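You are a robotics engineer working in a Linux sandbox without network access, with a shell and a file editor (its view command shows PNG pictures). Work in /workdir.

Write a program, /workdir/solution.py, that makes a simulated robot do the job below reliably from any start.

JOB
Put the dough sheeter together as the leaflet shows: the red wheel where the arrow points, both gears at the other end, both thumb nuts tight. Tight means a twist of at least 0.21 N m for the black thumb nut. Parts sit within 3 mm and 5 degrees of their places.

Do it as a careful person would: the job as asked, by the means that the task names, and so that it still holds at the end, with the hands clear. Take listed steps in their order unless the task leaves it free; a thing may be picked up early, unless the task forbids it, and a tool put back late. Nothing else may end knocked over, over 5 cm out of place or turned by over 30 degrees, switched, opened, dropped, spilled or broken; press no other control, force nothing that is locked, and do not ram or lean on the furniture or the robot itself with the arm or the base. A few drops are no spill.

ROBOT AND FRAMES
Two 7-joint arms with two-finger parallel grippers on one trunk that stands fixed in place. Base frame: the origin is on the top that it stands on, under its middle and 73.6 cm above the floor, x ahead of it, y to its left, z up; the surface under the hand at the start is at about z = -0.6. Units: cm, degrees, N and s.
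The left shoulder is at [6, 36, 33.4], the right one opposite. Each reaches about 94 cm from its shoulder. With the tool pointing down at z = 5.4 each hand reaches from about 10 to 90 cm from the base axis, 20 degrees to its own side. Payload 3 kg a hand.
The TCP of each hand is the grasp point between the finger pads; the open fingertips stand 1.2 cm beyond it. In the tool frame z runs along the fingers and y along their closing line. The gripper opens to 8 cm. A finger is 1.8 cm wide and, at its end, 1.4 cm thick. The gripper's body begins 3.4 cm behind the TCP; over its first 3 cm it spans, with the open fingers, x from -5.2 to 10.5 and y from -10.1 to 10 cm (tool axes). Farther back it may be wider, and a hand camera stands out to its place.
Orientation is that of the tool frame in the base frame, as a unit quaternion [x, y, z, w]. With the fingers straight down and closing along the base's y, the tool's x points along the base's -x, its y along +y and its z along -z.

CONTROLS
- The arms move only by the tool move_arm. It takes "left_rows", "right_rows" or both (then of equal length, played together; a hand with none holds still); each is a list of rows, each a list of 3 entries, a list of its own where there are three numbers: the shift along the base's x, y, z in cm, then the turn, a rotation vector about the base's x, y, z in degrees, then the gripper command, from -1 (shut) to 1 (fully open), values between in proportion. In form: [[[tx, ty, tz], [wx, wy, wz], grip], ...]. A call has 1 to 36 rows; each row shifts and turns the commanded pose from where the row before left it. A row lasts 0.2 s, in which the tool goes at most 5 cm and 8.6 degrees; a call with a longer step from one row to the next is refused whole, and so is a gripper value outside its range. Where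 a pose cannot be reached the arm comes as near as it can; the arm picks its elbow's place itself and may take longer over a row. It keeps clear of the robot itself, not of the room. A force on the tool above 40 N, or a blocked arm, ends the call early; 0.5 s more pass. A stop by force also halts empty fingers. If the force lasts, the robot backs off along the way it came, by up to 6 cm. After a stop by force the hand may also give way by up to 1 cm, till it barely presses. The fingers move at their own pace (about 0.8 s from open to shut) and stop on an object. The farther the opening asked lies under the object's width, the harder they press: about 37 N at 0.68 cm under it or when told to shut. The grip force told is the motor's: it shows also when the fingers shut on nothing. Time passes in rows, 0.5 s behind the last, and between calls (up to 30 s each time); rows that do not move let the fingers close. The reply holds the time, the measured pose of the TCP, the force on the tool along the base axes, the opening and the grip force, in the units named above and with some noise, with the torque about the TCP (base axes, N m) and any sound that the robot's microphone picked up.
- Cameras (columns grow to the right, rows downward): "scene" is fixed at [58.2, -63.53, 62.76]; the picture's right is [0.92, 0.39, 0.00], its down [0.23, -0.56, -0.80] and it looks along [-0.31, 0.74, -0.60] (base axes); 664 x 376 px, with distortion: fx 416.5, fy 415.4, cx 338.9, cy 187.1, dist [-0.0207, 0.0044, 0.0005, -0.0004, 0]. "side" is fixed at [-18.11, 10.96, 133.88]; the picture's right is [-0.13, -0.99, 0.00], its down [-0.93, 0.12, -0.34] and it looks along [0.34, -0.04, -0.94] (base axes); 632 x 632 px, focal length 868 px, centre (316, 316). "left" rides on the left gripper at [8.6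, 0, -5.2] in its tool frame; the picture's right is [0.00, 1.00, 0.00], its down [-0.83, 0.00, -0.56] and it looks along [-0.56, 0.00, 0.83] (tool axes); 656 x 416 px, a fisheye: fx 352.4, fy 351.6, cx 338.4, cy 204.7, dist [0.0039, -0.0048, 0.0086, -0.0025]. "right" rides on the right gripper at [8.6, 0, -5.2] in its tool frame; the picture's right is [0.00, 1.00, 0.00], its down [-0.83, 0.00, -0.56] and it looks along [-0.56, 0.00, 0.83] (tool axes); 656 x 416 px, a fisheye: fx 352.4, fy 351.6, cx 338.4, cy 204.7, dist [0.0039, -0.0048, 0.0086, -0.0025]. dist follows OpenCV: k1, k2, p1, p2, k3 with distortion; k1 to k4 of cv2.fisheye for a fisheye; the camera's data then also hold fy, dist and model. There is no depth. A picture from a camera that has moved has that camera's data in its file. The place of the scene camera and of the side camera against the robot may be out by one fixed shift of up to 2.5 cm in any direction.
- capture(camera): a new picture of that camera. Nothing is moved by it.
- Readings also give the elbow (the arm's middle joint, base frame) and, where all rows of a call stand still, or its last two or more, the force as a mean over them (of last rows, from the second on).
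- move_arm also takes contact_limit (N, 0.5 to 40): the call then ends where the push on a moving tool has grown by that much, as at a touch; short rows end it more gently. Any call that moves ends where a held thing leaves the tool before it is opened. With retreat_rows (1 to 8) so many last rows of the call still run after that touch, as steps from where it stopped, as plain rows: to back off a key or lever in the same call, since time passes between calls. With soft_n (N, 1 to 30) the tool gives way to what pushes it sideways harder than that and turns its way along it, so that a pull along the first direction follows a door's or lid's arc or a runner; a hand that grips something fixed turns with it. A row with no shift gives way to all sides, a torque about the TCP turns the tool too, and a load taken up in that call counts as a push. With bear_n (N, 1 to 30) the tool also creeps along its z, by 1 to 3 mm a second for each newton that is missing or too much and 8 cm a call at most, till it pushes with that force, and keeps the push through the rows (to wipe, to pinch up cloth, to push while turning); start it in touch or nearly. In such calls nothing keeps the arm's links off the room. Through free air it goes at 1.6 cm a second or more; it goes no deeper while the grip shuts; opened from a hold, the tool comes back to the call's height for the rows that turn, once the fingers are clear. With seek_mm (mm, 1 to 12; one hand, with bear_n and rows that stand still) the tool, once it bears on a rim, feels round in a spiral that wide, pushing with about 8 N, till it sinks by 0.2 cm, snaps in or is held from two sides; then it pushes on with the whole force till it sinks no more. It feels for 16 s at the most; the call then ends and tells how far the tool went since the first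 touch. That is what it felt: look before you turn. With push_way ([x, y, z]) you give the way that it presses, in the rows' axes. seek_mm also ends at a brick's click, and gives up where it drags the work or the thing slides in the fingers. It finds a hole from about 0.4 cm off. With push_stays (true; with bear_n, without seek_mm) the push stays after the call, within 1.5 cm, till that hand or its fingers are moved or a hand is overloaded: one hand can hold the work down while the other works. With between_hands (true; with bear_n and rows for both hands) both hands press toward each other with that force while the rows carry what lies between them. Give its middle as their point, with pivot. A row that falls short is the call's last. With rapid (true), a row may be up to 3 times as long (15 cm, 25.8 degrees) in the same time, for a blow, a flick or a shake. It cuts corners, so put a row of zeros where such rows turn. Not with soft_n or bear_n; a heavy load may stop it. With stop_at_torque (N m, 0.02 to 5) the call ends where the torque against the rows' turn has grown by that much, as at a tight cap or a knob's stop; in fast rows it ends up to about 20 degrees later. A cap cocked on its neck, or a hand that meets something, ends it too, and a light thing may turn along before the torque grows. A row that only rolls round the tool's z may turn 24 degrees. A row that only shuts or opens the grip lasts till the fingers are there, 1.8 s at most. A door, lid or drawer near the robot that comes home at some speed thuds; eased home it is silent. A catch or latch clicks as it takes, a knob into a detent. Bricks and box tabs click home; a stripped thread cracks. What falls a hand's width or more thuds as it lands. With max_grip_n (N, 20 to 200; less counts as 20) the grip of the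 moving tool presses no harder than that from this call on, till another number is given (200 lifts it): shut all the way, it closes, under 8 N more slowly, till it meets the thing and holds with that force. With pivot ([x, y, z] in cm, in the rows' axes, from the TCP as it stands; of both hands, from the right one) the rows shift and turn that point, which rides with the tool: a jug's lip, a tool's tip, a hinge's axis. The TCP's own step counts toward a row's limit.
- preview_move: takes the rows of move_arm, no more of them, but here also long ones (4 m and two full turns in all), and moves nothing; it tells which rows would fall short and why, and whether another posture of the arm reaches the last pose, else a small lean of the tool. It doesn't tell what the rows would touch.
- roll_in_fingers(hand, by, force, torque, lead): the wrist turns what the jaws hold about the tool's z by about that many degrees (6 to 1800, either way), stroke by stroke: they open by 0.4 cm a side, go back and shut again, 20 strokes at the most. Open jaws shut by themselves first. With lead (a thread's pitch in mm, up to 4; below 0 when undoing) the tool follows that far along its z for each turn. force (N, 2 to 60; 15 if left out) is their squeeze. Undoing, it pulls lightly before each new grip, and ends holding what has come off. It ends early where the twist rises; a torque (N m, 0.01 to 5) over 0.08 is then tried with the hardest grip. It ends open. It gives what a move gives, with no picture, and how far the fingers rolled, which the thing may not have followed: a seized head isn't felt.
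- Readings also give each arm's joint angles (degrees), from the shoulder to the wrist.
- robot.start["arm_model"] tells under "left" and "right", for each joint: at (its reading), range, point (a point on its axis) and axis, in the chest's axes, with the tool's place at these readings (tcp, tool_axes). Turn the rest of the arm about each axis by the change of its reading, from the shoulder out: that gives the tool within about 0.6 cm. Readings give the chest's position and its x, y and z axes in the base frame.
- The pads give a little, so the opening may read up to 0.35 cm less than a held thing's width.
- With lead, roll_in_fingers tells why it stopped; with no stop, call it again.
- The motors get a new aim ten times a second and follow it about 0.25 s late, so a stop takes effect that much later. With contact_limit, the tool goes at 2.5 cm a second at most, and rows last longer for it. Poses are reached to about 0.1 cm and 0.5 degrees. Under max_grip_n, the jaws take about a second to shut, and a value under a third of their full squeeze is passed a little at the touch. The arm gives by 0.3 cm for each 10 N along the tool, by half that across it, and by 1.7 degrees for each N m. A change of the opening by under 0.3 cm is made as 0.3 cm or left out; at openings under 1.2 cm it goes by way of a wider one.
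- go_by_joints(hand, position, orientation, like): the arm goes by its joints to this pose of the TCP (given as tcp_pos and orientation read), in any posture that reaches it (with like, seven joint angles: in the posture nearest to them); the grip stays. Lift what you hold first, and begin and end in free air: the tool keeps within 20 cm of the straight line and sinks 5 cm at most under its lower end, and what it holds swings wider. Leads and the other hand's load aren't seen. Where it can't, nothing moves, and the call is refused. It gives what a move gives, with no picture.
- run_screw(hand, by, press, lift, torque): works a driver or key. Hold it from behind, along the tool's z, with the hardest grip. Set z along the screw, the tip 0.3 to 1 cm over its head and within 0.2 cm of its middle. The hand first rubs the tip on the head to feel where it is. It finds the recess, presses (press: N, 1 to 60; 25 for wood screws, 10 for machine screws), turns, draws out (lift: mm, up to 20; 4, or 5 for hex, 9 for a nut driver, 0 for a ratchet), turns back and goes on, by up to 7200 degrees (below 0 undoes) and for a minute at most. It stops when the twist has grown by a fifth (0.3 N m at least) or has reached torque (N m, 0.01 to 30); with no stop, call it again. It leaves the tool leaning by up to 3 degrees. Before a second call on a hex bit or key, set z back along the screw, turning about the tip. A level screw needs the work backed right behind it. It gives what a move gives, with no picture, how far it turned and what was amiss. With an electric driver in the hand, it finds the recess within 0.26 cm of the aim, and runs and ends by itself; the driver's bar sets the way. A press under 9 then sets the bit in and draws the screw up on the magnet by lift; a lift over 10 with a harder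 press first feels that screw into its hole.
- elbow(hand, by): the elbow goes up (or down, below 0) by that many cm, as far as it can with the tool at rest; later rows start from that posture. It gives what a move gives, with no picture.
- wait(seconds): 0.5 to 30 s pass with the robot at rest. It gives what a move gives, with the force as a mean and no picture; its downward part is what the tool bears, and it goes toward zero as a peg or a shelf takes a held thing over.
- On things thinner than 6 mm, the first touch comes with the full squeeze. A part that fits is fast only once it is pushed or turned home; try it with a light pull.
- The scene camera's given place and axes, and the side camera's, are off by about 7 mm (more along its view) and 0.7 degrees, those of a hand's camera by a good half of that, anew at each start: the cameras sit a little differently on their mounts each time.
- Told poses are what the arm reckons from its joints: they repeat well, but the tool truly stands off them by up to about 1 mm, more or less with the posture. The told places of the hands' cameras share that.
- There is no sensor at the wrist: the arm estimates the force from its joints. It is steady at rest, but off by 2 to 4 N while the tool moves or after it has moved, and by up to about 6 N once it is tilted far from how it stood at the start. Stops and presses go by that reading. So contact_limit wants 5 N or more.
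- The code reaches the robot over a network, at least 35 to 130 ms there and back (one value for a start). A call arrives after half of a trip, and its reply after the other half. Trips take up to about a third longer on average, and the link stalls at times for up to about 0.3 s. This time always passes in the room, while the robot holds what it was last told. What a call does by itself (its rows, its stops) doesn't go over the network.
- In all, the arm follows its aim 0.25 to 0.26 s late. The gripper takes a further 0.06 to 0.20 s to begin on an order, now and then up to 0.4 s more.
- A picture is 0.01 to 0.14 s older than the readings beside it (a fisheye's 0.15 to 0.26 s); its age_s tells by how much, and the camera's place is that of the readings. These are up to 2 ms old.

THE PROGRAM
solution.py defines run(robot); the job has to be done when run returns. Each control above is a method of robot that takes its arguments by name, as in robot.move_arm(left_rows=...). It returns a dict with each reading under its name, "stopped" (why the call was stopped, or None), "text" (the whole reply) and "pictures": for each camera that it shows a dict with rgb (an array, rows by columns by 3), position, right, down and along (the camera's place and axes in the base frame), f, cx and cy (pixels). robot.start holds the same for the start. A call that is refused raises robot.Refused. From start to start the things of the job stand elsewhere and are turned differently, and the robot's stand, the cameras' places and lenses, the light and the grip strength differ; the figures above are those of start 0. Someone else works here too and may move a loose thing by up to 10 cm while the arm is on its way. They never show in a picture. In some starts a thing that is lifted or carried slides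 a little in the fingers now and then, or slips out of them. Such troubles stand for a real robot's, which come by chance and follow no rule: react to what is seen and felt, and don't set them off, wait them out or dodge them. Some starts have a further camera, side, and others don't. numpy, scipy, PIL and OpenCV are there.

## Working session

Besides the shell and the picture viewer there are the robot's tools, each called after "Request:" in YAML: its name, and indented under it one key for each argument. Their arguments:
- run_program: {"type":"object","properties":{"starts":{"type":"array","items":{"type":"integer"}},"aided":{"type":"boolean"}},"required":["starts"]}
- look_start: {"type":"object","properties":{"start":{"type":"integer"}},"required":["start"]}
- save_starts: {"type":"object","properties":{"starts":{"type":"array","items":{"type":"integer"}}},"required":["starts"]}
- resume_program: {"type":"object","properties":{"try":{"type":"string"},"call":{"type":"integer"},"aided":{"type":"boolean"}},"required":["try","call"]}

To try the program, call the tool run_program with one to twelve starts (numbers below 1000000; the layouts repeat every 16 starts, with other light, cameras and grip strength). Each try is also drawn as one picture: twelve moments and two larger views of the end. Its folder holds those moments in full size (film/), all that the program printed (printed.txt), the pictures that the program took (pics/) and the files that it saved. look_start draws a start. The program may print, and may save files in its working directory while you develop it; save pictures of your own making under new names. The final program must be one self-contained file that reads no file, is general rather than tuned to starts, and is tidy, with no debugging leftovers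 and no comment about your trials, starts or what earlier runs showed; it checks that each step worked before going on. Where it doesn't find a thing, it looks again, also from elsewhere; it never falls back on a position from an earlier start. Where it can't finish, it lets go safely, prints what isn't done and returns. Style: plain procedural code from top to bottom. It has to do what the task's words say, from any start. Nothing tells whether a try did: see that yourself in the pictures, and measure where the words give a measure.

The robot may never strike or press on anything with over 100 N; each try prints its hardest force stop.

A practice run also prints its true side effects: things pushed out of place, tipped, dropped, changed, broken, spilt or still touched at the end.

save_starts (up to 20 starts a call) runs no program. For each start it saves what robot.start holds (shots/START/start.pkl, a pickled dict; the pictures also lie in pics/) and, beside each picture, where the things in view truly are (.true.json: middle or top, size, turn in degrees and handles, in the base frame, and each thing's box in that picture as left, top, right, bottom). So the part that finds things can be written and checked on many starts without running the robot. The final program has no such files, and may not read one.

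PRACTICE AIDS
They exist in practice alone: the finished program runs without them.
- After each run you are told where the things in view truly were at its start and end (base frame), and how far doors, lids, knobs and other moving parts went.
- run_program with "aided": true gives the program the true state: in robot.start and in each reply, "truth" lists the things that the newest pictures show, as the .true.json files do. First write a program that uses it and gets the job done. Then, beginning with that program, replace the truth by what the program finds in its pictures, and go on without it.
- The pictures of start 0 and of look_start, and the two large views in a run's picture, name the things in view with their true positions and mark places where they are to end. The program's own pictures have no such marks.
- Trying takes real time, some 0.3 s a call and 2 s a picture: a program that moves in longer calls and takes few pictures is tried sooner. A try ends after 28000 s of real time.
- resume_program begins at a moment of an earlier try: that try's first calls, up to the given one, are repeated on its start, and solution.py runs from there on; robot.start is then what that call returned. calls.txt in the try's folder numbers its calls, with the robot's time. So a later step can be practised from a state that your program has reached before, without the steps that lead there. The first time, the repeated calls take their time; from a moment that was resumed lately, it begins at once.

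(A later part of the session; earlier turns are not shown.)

```bash
cd /workdir && cat src/i_a_grips.py
```

```text
# ---------------------------------------------------------------- planning grips

# The leaflet's steps: what is fitted, its name, and its place in the frame.
STEPS = ([('wheel roller', 'wheel roller', (0, 0, SLOT_FLOOR + 1.02))]
         + [('block', 'lower block', (a * UPRIGHT_X, 0, SLOT_FLOOR + 3.16)) for a in SIGNS]
         + [('plain roller', 'plain roller', (0, 0, SLOT_FLOOR + 5.3))]
         + [('block', 'upper block', (a * UPRIGHT_X, 0, SLOT_FLOOR + 7.44)) for a in SIGNS]
         + [('bridge', 'bridge', (0, 0, UPRIGHT_TOP))]
         + [('nut', 'thumb nut', (a * UPRIGHT_X, a * STUD_Y, UPRIGHT_TOP + BRIDGE_THICKNESS + 0.75)) for a in SIGNS]
         + [('plate', 'feed plate', (0, a * PIN_Y, PIN_POST_TOP)) for a in SIGNS])
HALF_TURNS = [np.eye(3), turn(Z, 180)]
ROLLS = [turn(X, roll) for roll in range(-45, 46, 15)]
SYMMETRIES = {'wheel roller': ROLLS, 'plain roller': ROLLS, 'bridge': HALF_TURNS, 'plate': HALF_TURNS,
              'block': HALF_TURNS + [turn(X, 180), turn(Y, 180)], 'nut': spun([np.eye(3)], range(0, 360, 20))}
# The faces that a part can be set down on, from the right one to the worst.
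FACES = {'block': [[np.eye(3), turn(X, 180)], [turn(axis, 90 * a) for axis in (X, Y) for a in SIGNS]],
         'nut': [[np.eye(3)], [turn(Y, 90 * a) for a in SIGNS], [turn(Y, 180)]],
         'plate': [[np.eye(3)], [turn(Y, 90 * a) for a in SIGNS], [turn(Y, 180)]]}
LEAST_GAP, STEEPEST, HOVER = 0.2, 56, 0.7


def loosened(width, slack=0.7):
    """The opening at which the fingers are clear of a width."""
    return np.clip(np.add(width, slack), 1.3, 8)


def grip_family(scale, width, closings, spots, offsets, pitches, exact=True):
    """Grips that put a spot of the part at an offset from the TCP; spots and offsets end with a cost."""
    return [{'tool': pose(np.multiply(spot[:3], scale), closing @ turn(Y, pitch)) @ pose((-aside, 0, -depth)),
             'width': width * scale, 'cost': spot[3] + cost, 'exact': exact}
            for closing in closings for spot in spots for aside, depth, cost in offsets for pitch in pitches]


def make_grips(job, kind):
    """The ways to hold a part. With an exact grip it can go to its place; the others only serve to lay it elsewhere."""
    scale = job['frame']['scale']
    across, along = [half @ DOWN for half in HALF_TURNS], [turn(Z, 90 * a) @ DOWN for a in SIGNS]
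    middle, pitches, around = [(0, 0, 0, 0)], range(-40, 41, 10), range(-180, 180, 10)
    if 'roller' in kind:
        balance = 0.5 if kind == 'wheel roller' else -0.3
        grips = grip_family(scale, 4.0, across, [(x, 0, 0, 1.5 * abs(x - balance)) for x in np.arange(-4.5, 4.6, 0.75)],
                            [(0, 0, 0)], range(-50, 51, 5))
        if kind == 'wheel roller':
            grips += grip_family(scale, 1.23, along, [(9.28, 0, 2.4, 25)], [(0, 0, 0)], pitches, False)
    elif kind == 'bridge':
        offsets = [(0, 0.55, 0), (0, 0.9, 1)]
        grips = grip_family(scale, 1.38, across[:1], [(x, 0, 1.75, 1.5 * abs(x)) for x in np.arange(-2.7, 2.8, 0.9)], offsets, pitches)
        grips += grip_family(scale, 6.72, along[:1], [(0, 0, 1.75, 5)], offsets, pitches, False)
        grips += grip_family(scale, 5.88, across[:1], [(x, 0, 0.4, 4 + abs(x)) for x in (-7, -5, 5, 7)], [(0, 1, 0)], pitches, False)
    elif kind == 'plate':
        grips = grip_family(scale, 0.49, along, [(5.415, y, 1.6, abs(y)) for y in (-1.8, -0.9, 0, 0.9, 1.8)],
                            [(0, 0.55, 0), (0, 0.9, 1.5)], pitches)
        grips += grip_family(scale, 5.66, across, [(0, 0, 0.3, 2), (5.3, 0, 1.2, 3)], [(0, 0.5, 0), (0, 1.1, 1)], around, False)
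    elif kind == 'nut':
        grips = grip_family(scale, 2.86, across[:1], [(0, 0, 0.2, 0)], [(0, 0.65, 0), (0, 0.95, 2)], [0])
        grips += grip_family(scale, 2.86, across[:1], [(0, 0, 0.1, 0)], [(0, 0.3, 0), (0, 0.65, 0.5), (0, 1, 2)], around, False)
    else:
        offsets = [(aside, depth, 3 * abs(aside) + cost) for aside in (-0.45, 0, 0.45)
                   for depth, cost in ((0.55, 0), (0.85, 0.3), (1.15, 1.5))]
        grips = grip_family(scale, 2.26, along[:1], middle, offsets, range(-90, 90, 10))
        offsets = [(0, depth, 2 * depth) for depth in (0.55, 1.0, 1.4)]
        grips += grip_family(scale, 2.8, across[:1], middle, offsets, range(-90, 90, 10), False)
        grips += grip_family(scale, 2.2, [turn(X, 90) @ DOWN], middle, offsets, range(-90, 90, 10), False)
    gaps = hand_room(job, model_points(MODELS[kind]) * scale, [grip['tool'] for grip in grips],
                     [grip['width'] + 0.5 for grip in grips])
    return [grip for grip, gap in zip(grips, gaps) if gap > 0.12]


def points_near(scene, place, radius=24):
    return scene['points'][scene['tree'].query_ball_point(place, radius)]


def tool_gaps(job, points, tools, openings):
    """The least gaps between the hand at these poses and the points, the table or the walls."""
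    tools = np.asarray(tools)
    tips = np.array([(0.9 * a, b, 1.2) for a, b in CORNERS]) * np.ones((len(tools), 1, 1))
    tips[..., 1] *= np.reshape(openings, (-1, 1)) / 2 + 1.42
    walls = [wall_room(job, corners @ tools[:, :3, :3].transpose(0, 2, 1) + tools[:, None, :3, 3]).min(1)
             for corners in (job['hand points'], tips)]
    return np.min([hand_room(job, points, tools, openings), walls[0] - 0.3, walls[1] + 0.1], 0)


def shaft_gaps(job, points, tools, openings, back=0.0, least=LEAST_GAP):
    """The same for the whole way in: straight down, and then by so much along the fingers."""
    tools, gaps = np.asarray(tools), np.ones(len(tools))
    openings = np.broadcast_to(openings, len(tools))
    for along, up in [(along, 0) for along in np.arange(0, back + 0.1, 0.8)] + [(back, up) for up in (1, 2, 3.5, 5.5, 8, 11)]:
        left = gaps >= least
        if left.any():
            moved = tools[left]
            moved[:, :3, 3] += up * Z - along * moved[:, :3, 2]
            gaps[left] = np.minimum(gaps[left], tool_gaps(job, points, moved, openings[left]))
    return gaps


def tilt_cost(tool):
    return (slant(-tool[:3, 2]) / 14) ** 2


def strain(scene, tool):
    """What a leaning tool costs, more if it points away from the arm, and a wrist near its end."""
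    outward = unit((tool[:3, 3] - scene['arm']['point'][0])[:2]) @ tool[:2, 2]
    return (tilt_cost(tool) + 6 * max(0, outward - 0.25)
            + 0.4 * max(0, abs(bearing_and_roll(scene['arm'], tool)[1] + 45) - 140))


def blinded(scene, tool):
    """Whether something stands between the camera and the fingers."""
    return scene['tree'].query(apply(tool, np.linspace(1, 0.3, 12)[:, None] * NOMINAL_MOUNT[:3, 3]))[0].min() < 0.5


def ways_in(job, scene, thing, goal, seats, width, spare=0.0):
    """For each seat in the hand, the ways for a part to its place: cost, tool pose, and how far short the hand stops.

    A block slides down the rest of its slot. spare is room for the seat to turn out otherwise.
    """
    points, ways, least = points_near(scene, goal[:3, 3]), [[] for _ in seats], LEAST_GAP - 0.1 + spare / 3
    trials = [(index, goal @ pose(axes=symmetry) @ inverse(seat))
              for index, seat in enumerate(seats) for symmetry in SYMMETRIES[thing['kind']]]
    trials = [(index, tool) for index, tool in trials
              if slant(-tool[:3, 2]) < 48 - 10 * spare and not ('roller' in thing['kind'] and abs(tool[2, 1]) > 0.14)]
    slot = UPRIGHT_TOP * thing['scale'] + table_height(job) - goal[2, 3]
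    for short in np.arange(slot - 0.1 - 2 * spare, 0, -0.3).tolist()[::-1] if thing['kind'] == 'block' else [0]:
        if trials:
            gaps = shaft_gaps(job, points, [shifted(tool, Z * short) for _, tool in trials], loosened(width), least=least)
            for (index, tool), gap in zip(trials, gaps):
                if gap >= least:
                    blind = thing['kind'] == 'plate' and blinded(scene, shifted(tool, 1.2 * Z))
                    ways[index].append((strain(scene, tool) + short + 1.2 / gap + 8 * blind, tool, short))
            trials = [trial for trial, gap in zip(trials, gaps) if gap < 0.35]
    return [sorted(found, key=lambda way: way[0]) for found in ways]


def grudge(job, tool):
    """What it costs to come back to a grip that has been tried."""
    return sum(cost for old, cost in job['tried'] if distance(tool, old) < 1.5 and angle_between(tool, old) < 25)


def ways_to_take(job, scene, thing, grips):
    """Grips for which the hand has room where the part lies, open and shut, the best first."""
    others = points_near(scene, thing['pose'][:3, 3])
    points = np.concatenate([others, thing_points(thing)])
    trials = [(grip, thing['pose'] @ pose(axes=symmetry) @ grip['tool'])
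              for grip in grips for symmetry in SYMMETRIES[thing['kind']]]
    trials = sorted([(grip['cost'] + strain(scene, tool) + grudge(job, tool), grip, tool)
                     for grip, tool in trials if slant(-tool[:3, 2]) < STEEPEST], key=lambda trial: trial[0])
    for first in range(0, len(trials), 100):
        costs, grips, tools = zip(*trials[first:first + 100])
        widths = [grip['width'] for grip in grips]
        options = [(slack, back, loosened(widths, slack)) for slack in (0.7, 1.2, 2.0) for back in (0, 2.4)]
        gaps = np.minimum([shaft_gaps(job, points, tools, openings, back) for _, back, openings in options],
                          shaft_gaps(job, others, tools, widths))
        extra = (np.where(gaps >= LEAST_GAP, 1.2 / np.maximum(gaps, 0.1), np.inf)
                 + [[1 / slack + back / 2] for slack, back, _ in options])
        for index in np.argsort(costs + extra.min(0))[:np.isfinite(extra.min(0)).sum()]:
            _, back, openings = options[extra[:, index].argmin()]
            yield {'cost': costs[index] + extra[:, index].min(), 'grip': grips[index], 'tool': tools[index],
                   'opening': openings[index], 'back': back}


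def pinches(thing, tools, openings):
    """How deep a small part lies between the pads at these poses, and how wide it is there."""
    x, y, z = (tools[:, :3, :3].transpose(0, 2, 1) @ (thinned(thing_points(thing), 0.25).T - tools[:, :3, 3:])).transpose(1, 0, 2)
    depth = np.minimum(1.2 - z, 1.2 - np.abs(x)) * (np.abs(y) < openings[:, None] / 2)
    bite = np.zeros(len(tools))
    for level in np.arange(0.1, 1.01, 0.1):
        inside = depth > level
        width = np.where(inside, y, -9).max(1) - np.where(inside, y, 9).min(1)
        bite += 0.1 * ramp(width / np.ptp(model_points(thing['model']), axis=0)[:2].max() / thing['scale'], 0.45, 0.62)
    return bite


def leaning_tools(values):
    """Tool poses from rows that begin with a bearing, a pitch and a roll; their places are still to be filled in."""
    tools = np.tile(np.eye(4), (len(values), 1, 1))
    tools[:, :3, :3] = Rotation.from_euler('ZYX', values[:, :3], degrees=True).as_matrix() @ DOWN
    return tools


def overreach(arm, tools):
    """How much too near to the shoulder, or too far from it, the wrist is at these tool poses."""
    spans = np.linalg.norm(tools[:, :3, 3] - 25 * tools[:, :3, 2] - arm['point'][1], axis=1)
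    return np.maximum(0, np.abs(spans - 55) - 20)


def best_values(job, judge, low, high):
    """Searches from all bearings for the rows of values that a judge rates highest."""
    chance, low, high = job['chance'], np.r_[-720, low], np.r_[720, high]
    values = chance.uniform(low, high, (24, 100, len(low)))
    values[..., 0] = 15 * (np.arange(24)[:, None] + chance.random((24, 100)))
    values = np.concatenate([rows[np.argsort(-judge(rows)[0])[:2]] for rows in values])
    for kept in np.geomspace(48, 8, 26).astype(int):
        shape = (len(values), 420 // len(values))
        steps = chance.normal(0, np.r_[100, (high - low)[1:]], (*shape, len(low))) * 10 ** chance.uniform(-2, -0.9, (*shape, 1))
        trials = np.clip(values[:, None] + steps * (np.arange(shape[1]) > 0)[:, None], low, high)
        worth = judge(trials.reshape(-1, len(low)))[0].reshape(shape)
        values = trials[np.arange(shape[0]), worth.argmax(1)][np.argsort(-worth.max(1))[:kept]]
    return values


def cramped_ways(job, scene, thing):
    """Searches all leanings of the hand for some pinch of a small part where no regular grip has room."""
    middle = thing['pose'][:3, 3]
    others, beside = (thinned(points_near(scene, middle, radius), 0.3) for radius in (20, 9))
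    points = np.concatenate([others, thinned(thing_points(thing), 0.2)])

    def judge(values):
        tools = leaning_tools(values)
        tools[:, :3, 3] = middle - (tools[:, :3, :3] @ values[:, 3:6, None])[..., 0]
        bite, gaps = pinches(thing, tools, values[:, 6]), shaft_gaps(job, points, tools, values[:, 6], least=0.1)
        for closing in (0.5, 1):
            free = gaps >= 0.1
            openings = values[free, 6] + closing * (2.2 - values[free, 6])
            gaps[free] = np.clip(shaft_gaps(job, beside, tools[free], openings, least=0.1), 0.1, gaps[free])
        worth = (np.minimum(gaps, 0.45) + 0.3 * np.minimum(gaps, 0.7) + np.minimum(bite, 0.55) + 0.3 * bite
                 - 0.04 * np.abs(values[:, 4]) - (values[:, 1] / 140) ** 2 - (values[:, 2] / 60) ** 2
                 - 0.05 * overreach(scene['arm'], tools) - [grudge(job, tool) / 40 for tool in tools])
        return worth, tools, bite, gaps

    found = best_values(job, judge, (-55, -25, -0.8, -2.5, 0.3, 3), (55, 25, 0.8, 2.5, 2.2, 8))
    for values, worth, tool, bite, gap in zip(found, *judge(found)):
        debug('cramped', round(worth, 2), round(bite, 2), round(gap, 2), values.round(1))
        if bite > 0.35 and gap > max(0.12, 0.5 - 0.05 * thing['tries']):
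            yield {'cost': -worth, 'tool': tool, 'opening': values[6], 'back': 0, 'aside': values[4], 'grip': {
                'tool': inverse(thing['pose']) @ tool @ pose(values[4] * Y), 'width': 2.6 * thing['scale'], 'exact': False}}


def free_height(scene, tool, cover, least):
    """How far over a pose the hand, with what it holds, is in free air, or else has the most room."""
    heights = np.arange(least, 24, 1.5)
    rooms = scene['tree'].query(apply(tool, cover) + heights[:, None, None] * Z, distance_upper_bound=2.4)[0].min(1)
    return heights[np.argmax(np.minimum(rooms, 3) - 0.03 * heights)]


def posture_over(job, hand, scene, tool, height, aside=0.0):
    """A posture over a tool pose from which the arm can go straight down to it, or None."""
    above = shifted(tool, Z * height + aside)
    for joints, _ in clear_postures(job, hand, [above], scene, 1.0, with_hand=False):
        way = follow(job['arms'][hand], joints, between(above, shifted(tool, -Z * 0.3)))
        if way is not None and arm_room(job, hand, way, scene, with_hand=False).min() > 0.6:
            return joints
    return None


def stretch(job, hand, places):
    """How far places are from an arm's handiest distance."""
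    return np.abs(np.linalg.norm(places[..., :2] - job['arms'][hand]['point'][0, :2], axis=-1) - 52)


def hands_for(job, place):
    return sorted(HANDS, key=lambda hand: stretch(job, hand, place) - 4 * (hand == job['busy']))


def planning_scene(job, hand, without):
    """The surroundings as they will be once the other arm has made way."""
    other, arm = OTHER[hand], job['arms'][OTHER[hand]]
    at = tool_at(arm, PARKED)
    parked = {other + '_joint angles': PARKED, other + '_tcp_pos': at[:3, 3],
              other + '_orientation': Rotation.from_matrix(at[:3, :3]).as_quat()}
    return surroundings({**job, 'reply': {**job['reply'], **parked}}, hand, without)


def plan_take(job, hand, scene, thing, ways, can_finish):
    """The first of the ways to take a part that the arm reaches and can go on from."""
    tried = []
    for way in ways:
        if any(angle_between(way['tool'], old) < 7 and distance(way['tool'], old) < 1 for old in tried):
            continue
        cover = np.concatenate([scene['cover'], thinned(thing_points(thing, inverse(way['grip']['tool'])), 1)])
        height = free_height(scene, way['tool'], cover, 7.5)
        joints = posture_over(job, hand, scene, way['tool'], height, -way['back'] * way['tool'][:3, 2])
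        if joints is None:
            tried.append(way['tool'])
        elif can_finish(way['grip']):
            return {**way, 'hand': hand, 'joints': joints, 'height': height}
    return None


def plan_fitting(job, thing, goal, without=()):
    """A way to take a part so that it can go straight to its place, or None."""
    grips = [grip for grip in job['grips'][thing['kind']] if grip['exact']]
    plans = []
    for hand in hands_for(job, thing['pose'][:3, 3]):
        scene = planning_scene(job, hand, [thing, *without])
        ways = ways_in(job, scene, thing, goal, [inverse(grip['tool']) for grip in grips], grips[0]['width'], 0.3)
        usable = [{**grip, 'cost': grip['cost'] + found[0][0], 'ways': found} for grip, found in zip(grips, ways) if found]
        plan = plan_take(job, hand, scene, thing, ways_to_take(job, scene, thing, usable), lambda grip: any(
            posture_over(job, hand, scene, tool, 11) is not None for _, tool, _ in grip['ways'][:4]))
        if plan:
            plans.append(plan)
            if plan['cost'] < 11:
                break
    return min(plans, key=lambda plan: plan['cost'], default=None)


def lying_rank(thing):
    """How many quarter turns a part is from lying on its right face."""
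    levels = FACES.get(thing['kind'], [[np.eye(3)]])
    return int(np.argmax([max(face[2] @ thing['pose'][2, :3] for face in faces) for faces in levels]))


def ways_to_rest(job, thing, seat, width):
    """How a part that sits so in the hand can be laid on the open table: cost, rank of the face, and the part's pose."""
    faces = [[turn(Y, -5) @ roll for roll in ROLLS]] if thing['kind'] == 'wheel roller' else [ROLLS]
    ways = []
    for rank, level in enumerate(FACES.get(thing['kind'], faces if 'roller' in thing['kind'] else [[np.eye(3)]])):
        for face in level:
            for ease in (0, -7, 7, -14, 14) if thing['kind'] in ('block', 'nut') else (0,):
                at = pose(axes=face @ turn(seat[1, :3], ease))
                at[:3, 3] = 35, 0, table_height(job) - thing_points(thing, at)[:, 2].min()
                tool = at @ inverse(seat)
                if slant(-tool[:3, 2]) < STEEPEST and tool_gaps(job, np.zeros((0, 3)), [tool], width + 1)[0] > 0.1:
                    ways.append((40 * rank + abs(ease) + tilt_cost(tool) / 2, rank, at))
                    break
    return sorted(ways, key=lambda way: way[0])


def plan_laying_down(job, hand, scene, thing, seat, width):
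    """A free spot for a part, best one that both arms reach: the part's pose, the tool's, and a posture over it; or None."""
    heights = scene['points'][:, 2] - table_height(job)
    low, tall = (cKDTree(scene['points'][(heights > least) & (heights < 22), :2], balanced_tree=False) for least in (-1, 3.5))
    spots = GRID[::8, ::8][(on_table(job, 9) & (GRID[..., 0] > 15))[::8, ::8]]
    room, walls = low.query(spots)[0], wall_room(job, np.c_[spots, np.full(len(spots), 50)])
    cost = (np.maximum(0, 13 - np.minimum(tall.query(spots)[0], walls - 2)) + np.maximum(0, 6 - room) + 100 * (room < 3)
            + 0.04 * np.linalg.norm(spots - thing['pose'][:2, 3], axis=1) + 0.3 * np.maximum(0, 24 - spots[:, 0])
            + sum(4 * (np.linalg.norm(spots - old[:2, 3], axis=1) < 6) for old, _ in job['tried'][-3:])
            + sum(0.5 * np.maximum(0, stretch(job, side, spots) - (15 if side == hand else 19)) for side in HANDS))
    tried = 0
    for _, _, lying in ways_to_rest(job, thing, seat, width)[:2]:
        for spot in spots[np.argsort(cost)[:300]]:
            points = points_near(scene, (*spot, 0), 32)
            poses = [pose((*spot, lying[2, 3]), axes) for axes in spun([lying[:3, :3]], range(0, 360, 30))]
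            for at in sorted(poses, key=lambda at: strain(scene, at @ inverse(seat))):
                tool = at @ inverse(seat)
                if (low.query(thinned(thing_points(thing, at), 1)[:, :2])[0].min() > 1.5 and hand_room(job, points, [tool], width + 2)[0] > 0.9
                        and shaft_gaps(job, points, [tool], width + 1, least=0.1)[0] > 0.1
                        and not crowds_the_frame(job, {**thing, 'pose': at})):
                    joints, tried = posture_over(job, hand, scene, tool, 8), tried + 1
                    if joints is not None:
                        return {'at': at, 'tool': tool, 'joints': joints, 'height': 8}
                    if tried > 80:
                        return None
    return None


def plan_shifting(job, thing, without=()):
    """A way to take a part so that it can be laid down elsewhere, on a better face if need be; or None."""
    grips = []
    for grip in job['grips'][thing['kind']]:
        ways = ways_to_rest(job, thing, inverse(grip['tool']), grip['width'])
        if ways and ways[0][1] <= lying_rank(thing):
            grips.append({**grip, 'cost': grip['cost'] + ways[0][0]})
    scenes = {hand: planning_scene(job, hand, [thing, *without]) for hand in hands_for(job, thing['pose'][:3, 3])}
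    for cramped in (False, True) if size_of(thing) < 3 else (False,):
        for hand, scene in scenes.items():
            ways = cramped_ways(job, scene, thing) if cramped else ways_to_take(job, scene, thing, grips)
            plan = plan_take(job, hand, scene, thing, ways,
                             lambda grip: plan_laying_down(job, hand, scene, thing, inverse(grip['tool']), grip['width']))
            if plan:
                return plan
    return None


def way_out(job, thing):
    """Where a small part may be drawn to: out between the frame's pin posts, or else towards more room."""
    frame, points = job['frame'], thinned(thing_points(thing), 0.6)
    x, y, _ = apply(inverse(frame['pose']), thing['pose'][:3, 3])
    if abs(x) < UPRIGHT_X and abs(y) < 4.5:
        return frame['pose'][:3, :2] @ (-x, (np.copysign(5.5, y) if abs(x) < 1.3 else np.clip(y, -2.4, 2.4)) - y)
    others = np.concatenate([thing_points(other) for other in lying_things(job, [thing]) + [FEET]])
    low, tall = (cKDTree(others[others[:, 2] > least, :2]) for least in (max(points[:, 2].min(), 0) + 0.3, 5))

    def room_after(way):
        swept = np.concatenate([points + share * way for share in np.linspace(0.15, 1, 8)])
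        end = thing['pose'][:3, 3] + way
        return (min(tall.query(end[:2])[0], wall_room(job, end + 50 * Z)) - 0.5 * min(stretch(job, hand, end) for hand in HANDS)
                + 100 * min(low.query(swept[:, :2])[0].min(), 0.5))

    return max((5 * axes[:, 0] for axes in spun([np.eye(3)], range(0, 360, 15))), key=room_after)


def plan_dragging(job, hand, thing):
    """A way to set a fingertip on a small part that can't be taken and to draw it out, or None."""
    top, way = np.r_[thing['pose'][:2, 3], thing_points(thing)[:, 2].max()], way_out(job, thing)
    scene = planning_scene(job, hand, [thing])
    points = thinned(points_near(scene, top), 0.3)

    def judge(values):
        tools = leaning_tools(values)
        tips = np.array([(0.8 * a, 5.3 * b, 1.2) for a, b in CORNERS]) @ tools[:, :3, :3].transpose(0, 2, 1)
        tools[:, :3, 3] = top + values[:, 3:4] * unit(way) - tips[np.arange(len(tips)), tips[..., 2].argmin(1)]
        gaps, moved = np.ones(len(tools)), tools.copy()
        for part, up in ((0, 0), (0, HOVER), (0.5, 0), (1, 0)):
            moved[:, :3, 3] = tools[:, :3, 3] + part * values[:, 4:5] * way + up * Z
            gaps = np.minimum(gaps, tool_gaps(job, points, moved, 8))
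        free = gaps > 0.1
        gaps[free] = np.clip(shaft_gaps(job, points, moved[free], 8, least=0.1), 0.1, gaps[free])
        worth = (np.minimum(gaps, 0.5) + 0.2 * gaps + 0.35 * values[:, 4] * (gaps > 0.1)
                 - 0.1 * values[:, 3] - 0.4 * np.maximum(0, values[:, 3] - 0.3) - (values[:, 1] / 100) ** 2
                 - 0.03 * np.maximum(0, 5 - np.abs(values[:, 2])) - 0.08 * overreach(scene['arm'], tools)
                 - [grudge(job, tool) / 40 for tool in tools])
        return worth, tools, gaps

    found = best_values(job, judge, (-66, -22, -0.4, 0.3), (66, 22, 1.0 if thing['kind'] == 'nut' else 0.5, 1))
    for values, _, tool, gap in zip(found, *judge(found)):
        debug('dragging', round(gap, 2), values.round(1), way)
        pull = values[4] * way
        height = free_height(scene, shifted(tool, pull), scene['cover'], 7.5)
        joints = posture_over(job, hand, scene, tool, height, pull)
        if joints is not None and gap > max(0.11, 0.3 - 0.03 * thing['tries']):
            return {'hand': hand, 'joints': joints, 'height': height, 'tool': tool, 'pull': pull}
    return None


def neighbours(job, thing, reach):
    """The other loose parts that come so near to a part, the nearest first."""
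    tree = cKDTree(thing_points(thing))
    gaps = [(tree.query(thinned(thing_points(other), 0.5))[0].min(), other) for other in loose_parts(job) if other is not thing]
    return [other for gap, other in sorted(gaps, key=lambda pair: pair[0]) if gap < reach]


def burdens(job, thing):
    """The parts that would be caught if a part were lifted."""
    swept = np.concatenate([thinned(thing_points(thing), 0.4) + Z * height for height in np.arange(0.4, 5, 0.4)])
    return [other for other in neighbours(job, thing, 2) if other['pose'][2, 3] > thing_points(thing)[:, 2].min() + 0.3
            and inside_distance(other['model']['solids'], apply(inverse(other['pose']), swept) / other['scale']).min() < -0.15]


def blockers(job, thing):
    """The parts that leave the hand no room at a part."""
    near = neighbours(job, thing, 8)
    for other in near:
        if plan_shifting(job, thing, [other]):
            yield other
    if len(near) > 1 and plan_shifting(job, thing, near):
        yield from near


def crowds_the_frame(job, thing):
    """Whether a part lies on the frame's base, or where the fitted rollers would be in the way of the hand."""
    frame = job['frame']
    outside = (np.abs(apply(inverse(frame['pose']), thing_points(thing))[:, :2]) - np.multiply((10, 8.5), frame['scale'])).max(1).min()
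    if outside > 8 or thing['kind'] == 'wheel roller':
        return False
    fitted = np.concatenate([thing_points(make_thing(kind, goal_of(job, place), frame['scale']))
                             for kind, _, place in STEPS if 'roller' in kind and kind != thing['kind']])
    if outside < -0.3 or cKDTree(fitted[:, :2]).query(thing_points(thing)[:, :2])[0].min() < 1:
        return True
    points = np.r_[fitted, thing_points(frame)]
    scene = {'points': points, 'tree': cKDTree(points), 'arm': job['arms']['left']}
    return not any(slant(-way['tool'][:3, 2]) < 35 for way in ways_to_take(job, scene, thing, job['grips'][thing['kind']]))
```

```bash
cd /workdir && cat src/a_head.py src/b_models.py src/d_arm.py
```

```text
"""Assembles the dough sheeter with two arms and their hand cameras.

Lengths are cm, angles degrees unless named otherwise. A pose is a 4 x 4 matrix.
"""
import cv2
import numpy as np
from scipy.spatial import cKDTree
from scipy.spatial.distance import cdist
from scipy.spatial.transform import Rotation

HANDS = ('left', 'right')
OTHER = {'left': 'right', 'right': 'left'}
X, Y, Z = np.eye(3)
DOWN = np.diag([-1.0, 1.0, -1.0])


# ---------------------------------------------------------------- poses

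def turn(axis, degrees):
    """Rotation matrix about an axis."""
    axis = np.asarray(axis, float)
    return cv2.Rodrigues(axis / np.linalg.norm(axis) * np.radians(degrees))[0]


def pose(place=(0, 0, 0), axes=None):
    matrix = np.eye(4)
    matrix[:3, 3] = place
    if axes is not None:
        matrix[:3, :3] = axes
    return matrix


def nudge(six):
    """Pose from a shift and a rotation vector in degrees."""
    return pose(six[:3], cv2.Rodrigues(np.radians(six[3:6]))[0])


def inverse(matrix):
    return pose(-matrix[:3, :3].T @ matrix[:3, 3], matrix[:3, :3].T)


def apply(matrix, points):
    return np.asarray(points, float) @ matrix[:3, :3].T + matrix[:3, 3]


def shifted(matrix, by):
    return pose(matrix[:3, 3] + by, matrix[:3, :3])


def rotation_vector(axes):
    return np.degrees(Rotation.from_matrix(axes).as_rotvec())


def angle_between(first, second):
    cosine = (np.trace(first[:3, :3].T @ second[:3, :3]) - 1) / 2
    return np.degrees(np.arccos(np.clip(cosine, -1, 1)))


def distance(first, second):
    return np.linalg.norm(first[:3, 3] - second[:3, 3])


def unit(vector):
    return vector / np.maximum(np.linalg.norm(vector, axis=-1, keepdims=True), 1e-9)


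def heading(vector):
    return np.degrees(np.arctan2(vector[1], vector[0]))


def slant(vector):
    """How far a direction is from straight up."""
    return np.degrees(np.arccos(np.clip(vector[2], -1, 1)))


def wrapped(degrees):
    return (degrees + 180) % 360 - 180


# ---------------------------------------------------------------- shapes
# A solid is a row: kind, middle, half sizes, and how much x and y taper upwards. The sheeter's parts are given at a nominal
# size; the one scale that they share is measured on the frame.

BOX, ROD_X, ROD_Z, HOLE = range(4)
SIGNS = (-1, 1)


def box(middle, half, taper=(0, 0)):
    return [BOX, *middle, *half, *taper]


def rod_x(start, end, radius, z=0.0):
    return [ROD_X, (start + end) / 2, 0, z, (end - start) / 2, radius, radius, 0, 0]


def rod_z(x, y, foot, top, radius, kind=ROD_Z):
    return [kind, x, y, (foot + top) / 2, radius, radius, (top - foot) / 2, 0, 0]


def pillar(x, y, foot, top, half_x, half_y, taper=(0, 0)):
    return box((x, y, (foot + top) / 2), (half_x, half_y, (top - foot) / 2), taper)


def bevelled(x, half, height, taper):
    """A box whose top and foot are drawn in over a height."""
    flat = half[2] - height
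    return [pillar(x, 0, -flat, flat, *half[:2]), pillar(x, 0, flat, half[2], *half[:2], taper),
            pillar(x, 0, -half[2], -flat, *np.subtract(half[:2], taper), np.negative(taper))]


def model(solids, spacing):
    return {'solids': np.array(solids, float), 'spacing': spacing}


def parts_board(half_length, half_width):
    return model([pillar(0, 0, 0, 1.0, half_length, half_width)]
                 + [pillar(a * 4.95, half_width - 4.8, 1.0, 1.85, 0.6, 3.1) for a in SIGNS], 0.4)


# The frame's x runs along the rollers towards the wheel, z = 0 is the table.
UPRIGHT_X, STUD_Y, PIN_X, PIN_Y = 7.27, 2.07, 3.53, 6.05
BASE_TOP, SLOT_FLOOR, PIN_POST_TOP, PIN_TOP, UPRIGHT_TOP, STUD_TOP = 0.78, 4.42, 6.76, 7.42, 13.02, 15.1
BRIDGE_THICKNESS = 0.78
CORNERS = [(a, b) for a in SIGNS for b in SIGNS]
ROLLER = [rod_x(-5.98, 5.98, 2.01), rod_x(-6.22, 6.22, 1.31), rod_x(-9.48, -8.64, 2.18)]
MODELS = {
    'frame': model(
        [pillar(0, 0, 0, BASE_TOP, 10.0, 8.5)]
        + [pillar(a * UPRIGHT_X, 0, BASE_TOP, SLOT_FLOOR, 0.79, 1.06) for a in SIGNS]
        + [rod_z(a * UPRIGHT_X, a * STUD_Y, UPRIGHT_TOP, STUD_TOP, 0.39) for a in SIGNS]
        + [pillar(a * UPRIGHT_X, b * 2.085, BASE_TOP, 12.7, 0.79, 1.025) for a, b in CORNERS]
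        + [pillar(a * UPRIGHT_X, b * 2.085, 12.7, UPRIGHT_TOP, 0.79, 1.025, (0.18, 0.18)) for a, b in CORNERS]
        + [pillar(a * PIN_X, b * PIN_Y, BASE_TOP, PIN_POST_TOP, 0.84, 1.15) for a, b in CORNERS]
        + [rod_z(a * PIN_X, b * PIN_Y, PIN_POST_TOP, PIN_TOP, 0.3) for a, b in CORNERS]
        + [rod_z(a * 8.55, b * 7.07, BASE_TOP, 0.92, 0.51) for a, b in CORNERS], 0.5),
    'wheel roller': model(ROLLER + [rod_x(-8.64, 8.68, 1.0), rod_x(8.68, 9.88, 3.43)], 0.3),
    'plain roller': model(ROLLER + [rod_x(-8.64, 8.06, 1.0)], 0.3),
    'block': model(bevelled(0, (0.85, 1.01, 1.1), 0.14, (0, 0.12))
                   + [solid for a in SIGNS for solid in bevelled(a * 0.995, (0.14, 1.4, 0.67), 0.16, (0.045, 0))], 0.25),
    'bridge': model([pillar(0, 0, 0, BRIDGE_THICKNESS, 8.52, 2.94), pillar(0, 0, BRIDGE_THICKNESS, 2.68, 3.36, 0.69)]
                    + [rod_z(a * UPRIGHT_X, a * STUD_Y, 0, BRIDGE_THICKNESS, 0.45, HOLE) for a in SIGNS], 0.3),
    'nut': model([rod_z(0, 0, -0.35, 0.72, 1.43), rod_z(0, 0, -0.75, -0.35, 0.9),
                  rod_z(0, 0, -0.75, 0.72, 0.39, HOLE)], 0.15),
    'plate': model([pillar(0, 0, 0, 0.58, 5.16, 2.83)] + [pillar(a * 5.415, 0, 0, 2.35, 0.255, 2.83) for a in SIGNS]
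                   + [rod_z(a * PIN_X, 0, 0, 0.58, 0.42, HOLE) for a in SIGNS], 0.25),
    'rest': model([pillar(0, 0, 0, 1.0, 9.62, 8.01)] + [pillar(a * 7.3, b * 4.56, 1.0, 3.95, 0.58, 1.9) for a, b in CORNERS]
                  + [pillar(a * 7.3, b * 4.56 + c * 1.5, 3.95, 5.15, 0.58, 0.4) for a, b in CORNERS for c in SIGNS], 0.4),
}
STANDS = ('frame', 'board', 'rest')
SHEET = model([box((0, 0, -0.1), (20.45, 15.3, 0.1))], 1.0)
LEAFLET = model([box((0, 0, -7), (20.9, 15.6, 7))], 0.8)
LEAFLET_LEAN = 57.5
WHEEL_SWEEP = np.array([rod_x(8.85, 9.7, 3.58), rod_x(9.9, 12.3, 3.2)])

# The hand in the tool's axes, and the robot's fixed parts in the base frame.
CAMERA_AXES = turn(Y, -34.23) @ turn(Z, 90)
NOMINAL_MOUNT = pose((8.55, 0, -5.1), CAMERA_AXES)
HAND_BODY = [
    (pose(), np.array([pillar(0, 0, -5.2, -3.4, 1.9, 10.05), pillar(0, 0, -7.4, -5.2, 2.55, 10.2),
                       pillar(0, 0, -10.8, -7.4, 3.15, 10.4), pillar(0, 0, -14.6, -10.8, 2.4, 10.2),
                       pillar(-4.1, 0, -8.6, -4.45, 1.1, 1.65), rod_z(0, 0, -19, -10.7, 4.5)])),
    (pose((9.1, 0, -6.45), CAMERA_AXES), np.array([box((0, 0, 0), (1.3, 1.3, 1.35))])),
    (pose((5.7, 0, -8.4), turn(Y, -29)), np.array([box((0, 0, 0), (3.6, 0.55, 0.6))]))]
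ROBOT_FIXED = [
    (pose(), np.array([rod_z(0, 0, -1, 6, 5.1), pillar(-2.3, 0, 6, 11.5, 10.1, 2.8)]
                      + [pillar(3, a * 36, -1, 0, 13, 10) for a in SIGNS]
                      + [pillar(-1.5, a * 36, 0, 9, 8.2, 9.4) for a in SIGNS]
                      + [rod_z(6, a * 36, 0, 14, 7.3) for a in SIGNS])),
    (pose((0.3, 0, 11), turn(Y, -11.5)), np.array([rod_z(0, 0, 0, 75, 2.0), pillar(1, 0, 70, 90, 8, 8)]))]
# The robot keeps its hands this far from the arms' feet.
KEEP_CLEAR = [(pose(), np.array([rod_z(6, a * 36, *zone) for a in SIGNS for zone in ((0, 4.5, 8.9), (4.5, 18, 10.25))]))]


def finger_solids(opening):
    return np.array([pillar(0, a * (opening / 2 + (inner + outer) / 2), back, tip, half, (outer - inner) / 2)
                     for a in SIGNS for back, tip, inner, outer, half in (
                         (-0.2, 1.2, 0, 1.42, 0.9), (-1.4, -0.2, 0, 1.95, 0.95), (-3.4, -1.4, 0.2, 2.6, 1.05))])


def surface_points(solids, spacing):
    """Points all over the solids' faces."""
    found = []
    for solid in solids[solids[:, 0] != HOLE]:
        lines = [np.linspace(-1, 1, int(np.ceil(2 * half / spacing)) + 1) for half in solid[4:7]]
        spots = np.stack(np.meshgrid(*lines, indexing='ij'), -1).reshape(-1, 3)
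        spots = spots[np.abs(spots).max(1) == 1]
        if solid[0] != BOX:
            across = [1, 2] if solid[0] == ROD_X else [0, 1]
            spots[:, across] = unit(spots[:, across]) * np.abs(spots[:, across]).max(1, keepdims=True)
        found.append(solid_points(solid[None], np.zeros(len(spots), int), spots))
    points = np.concatenate(found)
    return points[inside_distance(solids, points) > -0.02]


# ---------------------------------------------------------------- arm kinematics

def make_arm(start, hand):
    """Joint axes and a cover of spheres (link, middle, radius) from the robot's own description."""
    told = start['arm_model'][hand]
    chest = np.array(start['chest position'], float)
    point, axis = np.array(told['point']) + chest, unit(np.array(told['axis']))
    tool = pose(told['tcp'] + chest, Rotation.from_matrix(np.array(told['tool_axes']).T).as_matrix())
    shoulder, upper, elbow, wrist = point[1], point[2], point[3], point[4]
    fore = axis[4] * np.sign((wrist - elbow) @ axis[4])
    spheres = [(0, shoulder - Z * drop, 6.2) for drop in (7, 13, 19)]
    spheres += [(1, shoulder + (upper - shoulder) * share, 6.2) for share in (0.25, 0.45, 0.65, 0.85)]
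    spheres += [(3, wrist - fore * back, 6.0) for back in (38, 32, 26, 20)]
    spheres += [(4, wrist, 5.8)]
    for a in SIGNS:
        spheres += [(0, shoulder + a * 6.5 * axis[1], 6.5), (2, elbow + a * 5.5 * axis[3], 6.2),
                    (4, wrist + a * 7.5 * axis[5], 5.0)]
        spheres += [(4, wrist - fore * back + a * aside * axis[5], 4.0) for back, aside in ((7, 8.5), (14, 6.5))]
    spheres += [(5, apply(tool, (0, 0, -back)), 5.2) for back in (18, 24)]
    link, middle, radius = (np.array(column) for column in zip(*spheres))
    cross = np.array([np.cross(np.eye(3), way) for way in axis])
    return {'at': np.array(told['at']), 'range': np.array(told['range']), 'point': point, 'axis': axis,
            'cross': cross, 'tool': tool, 'link': link, 'middle': middle, 'radius': radius}


def link_motions(arm, joints):
    """For rows of joint angles, how each link is turned and shifted from the described posture."""
    angle = np.radians(joints - arm['at'])[:, :, None, None]
    single = np.eye(3) + np.sin(angle) * arm['cross'] + (1 - np.cos(angle)) * (arm['cross'] @ arm['cross'])
    offset = arm['point'] - (single @ arm['point'][:, :, None])[..., 0]
    turns, shifts = [single[:, 0]], [offset[:, 0]]
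    for joint in range(1, 7):
        shifts.append(shifts[-1] + (turns[-1] @ offset[:, joint, :, None])[..., 0])
        turns.append(turns[-1] @ single[:, joint])
    return np.stack(turns, 1), np.stack(shifts, 1)


def tool_poses(arm, turns, shifts):
    poses = np.tile(np.eye(4), (len(turns), 1, 1))
    poses[:, :3, :3], poses[:, :3, 3] = turns[:, 6], shifts[:, 6]
    return poses @ arm['tool']


def sphere_middles(arm, turns, shifts):
    return (turns[:, arm['link']] @ arm['middle'][:, :, None])[..., 0] + shifts[:, arm['link']]


def solve_joints(arm, joints, targets, rounds, frozen=None):
    """Damped least squares towards the target poses; gives the joints and whether each got there."""
    joints = np.array(joints, float)
    for index in range(rounds + 1):
        turns, shifts = link_motions(arm, joints)
        poses = tool_poses(arm, turns, shifts)
        swing = Rotation.from_matrix(targets[..., :3, :3] @ poses[:, :3, :3].transpose(0, 2, 1)).as_rotvec()
        error = np.c_[targets[..., :3, 3] - poses[:, :3, 3], 25 * swing]
        size = np.linalg.norm(error, axis=1)
        if index == rounds or size.max() < 0.01:
            return joints, size < 0.08
        axes = (turns @ arm['axis'][:, :, None])[..., 0]
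        points = (turns @ arm['point'][:, :, None])[..., 0] + shifts
        slope = np.concatenate([np.cross(axes, poses[:, None, :3, 3] - points), 25 * axes], 2)
        if frozen is not None:
            slope[:, frozen] = 0
        error *= np.minimum(1, 12 / np.maximum(size, 1e-9))[:, None]
        damping = (0.2 + np.minimum(size, 10))[:, None, None] * np.eye(6)
        step = slope @ np.linalg.solve(slope.transpose(0, 2, 1) @ slope + damping, error[:, :, None])
        joints = np.clip(joints + np.degrees(step[..., 0]), *arm['range'].T)


def bearing_and_roll(arm, tool):
    """The first and last joint's angles for a tool pose, roughly, with the elbow straight up."""
    inward = np.sign(arm['axis'][0][2])
    bearing = inward * heading(tool[:3, 3] - arm['point'][0])
    return bearing, wrapped(bearing - inward * heading(-tool[:3, 0]) + 45) - 45


def postures(arm, targets):
    """Postures with differently swung elbows that put the tool at the targets, with each one's target."""
    seeds, which = [], []
    for index, target in enumerate(targets):
        bearing, roll = bearing_and_roll(arm, target)
        for swing in (0, -20, 20, -40, 40, -60, 60, -80, 80, -100, 100):
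            for wrap in [0] if abs(roll + 45) < 110 else [0, -360 * np.sign(roll + 45)]:
                seeds.append([bearing - swing, -10, swing, 135, 0, 50, np.clip(roll + wrap, -200, 110)])
                which.append(index)
    joints, reached = solve_joints(arm, seeds, np.array(targets)[which], 28, frozen=2)
    return joints[reached], np.array(which)[reached]


def limit_room(arm, joints):
    return np.minimum(joints - arm['range'][:, 0], arm['range'][:, 1] - joints).min(-1)


def between(first, second, step=3.0, step_angle=8.0):
    """Poses along the straight way from one pose to another, without the first."""
    swing = rotation_vector(second[:3, :3] @ first[:3, :3].T)
    count = int(max(1, np.ceil(distance(first, second) / step), np.ceil(np.linalg.norm(swing) / step_angle)))
    return [pose(first[:3, 3] + share * (second[:3, 3] - first[:3, 3]),
                 nudge(np.r_[0, 0, 0, swing * share])[:3, :3] @ first[:3, :3])
            for share in np.arange(1, count + 1) / count]
```

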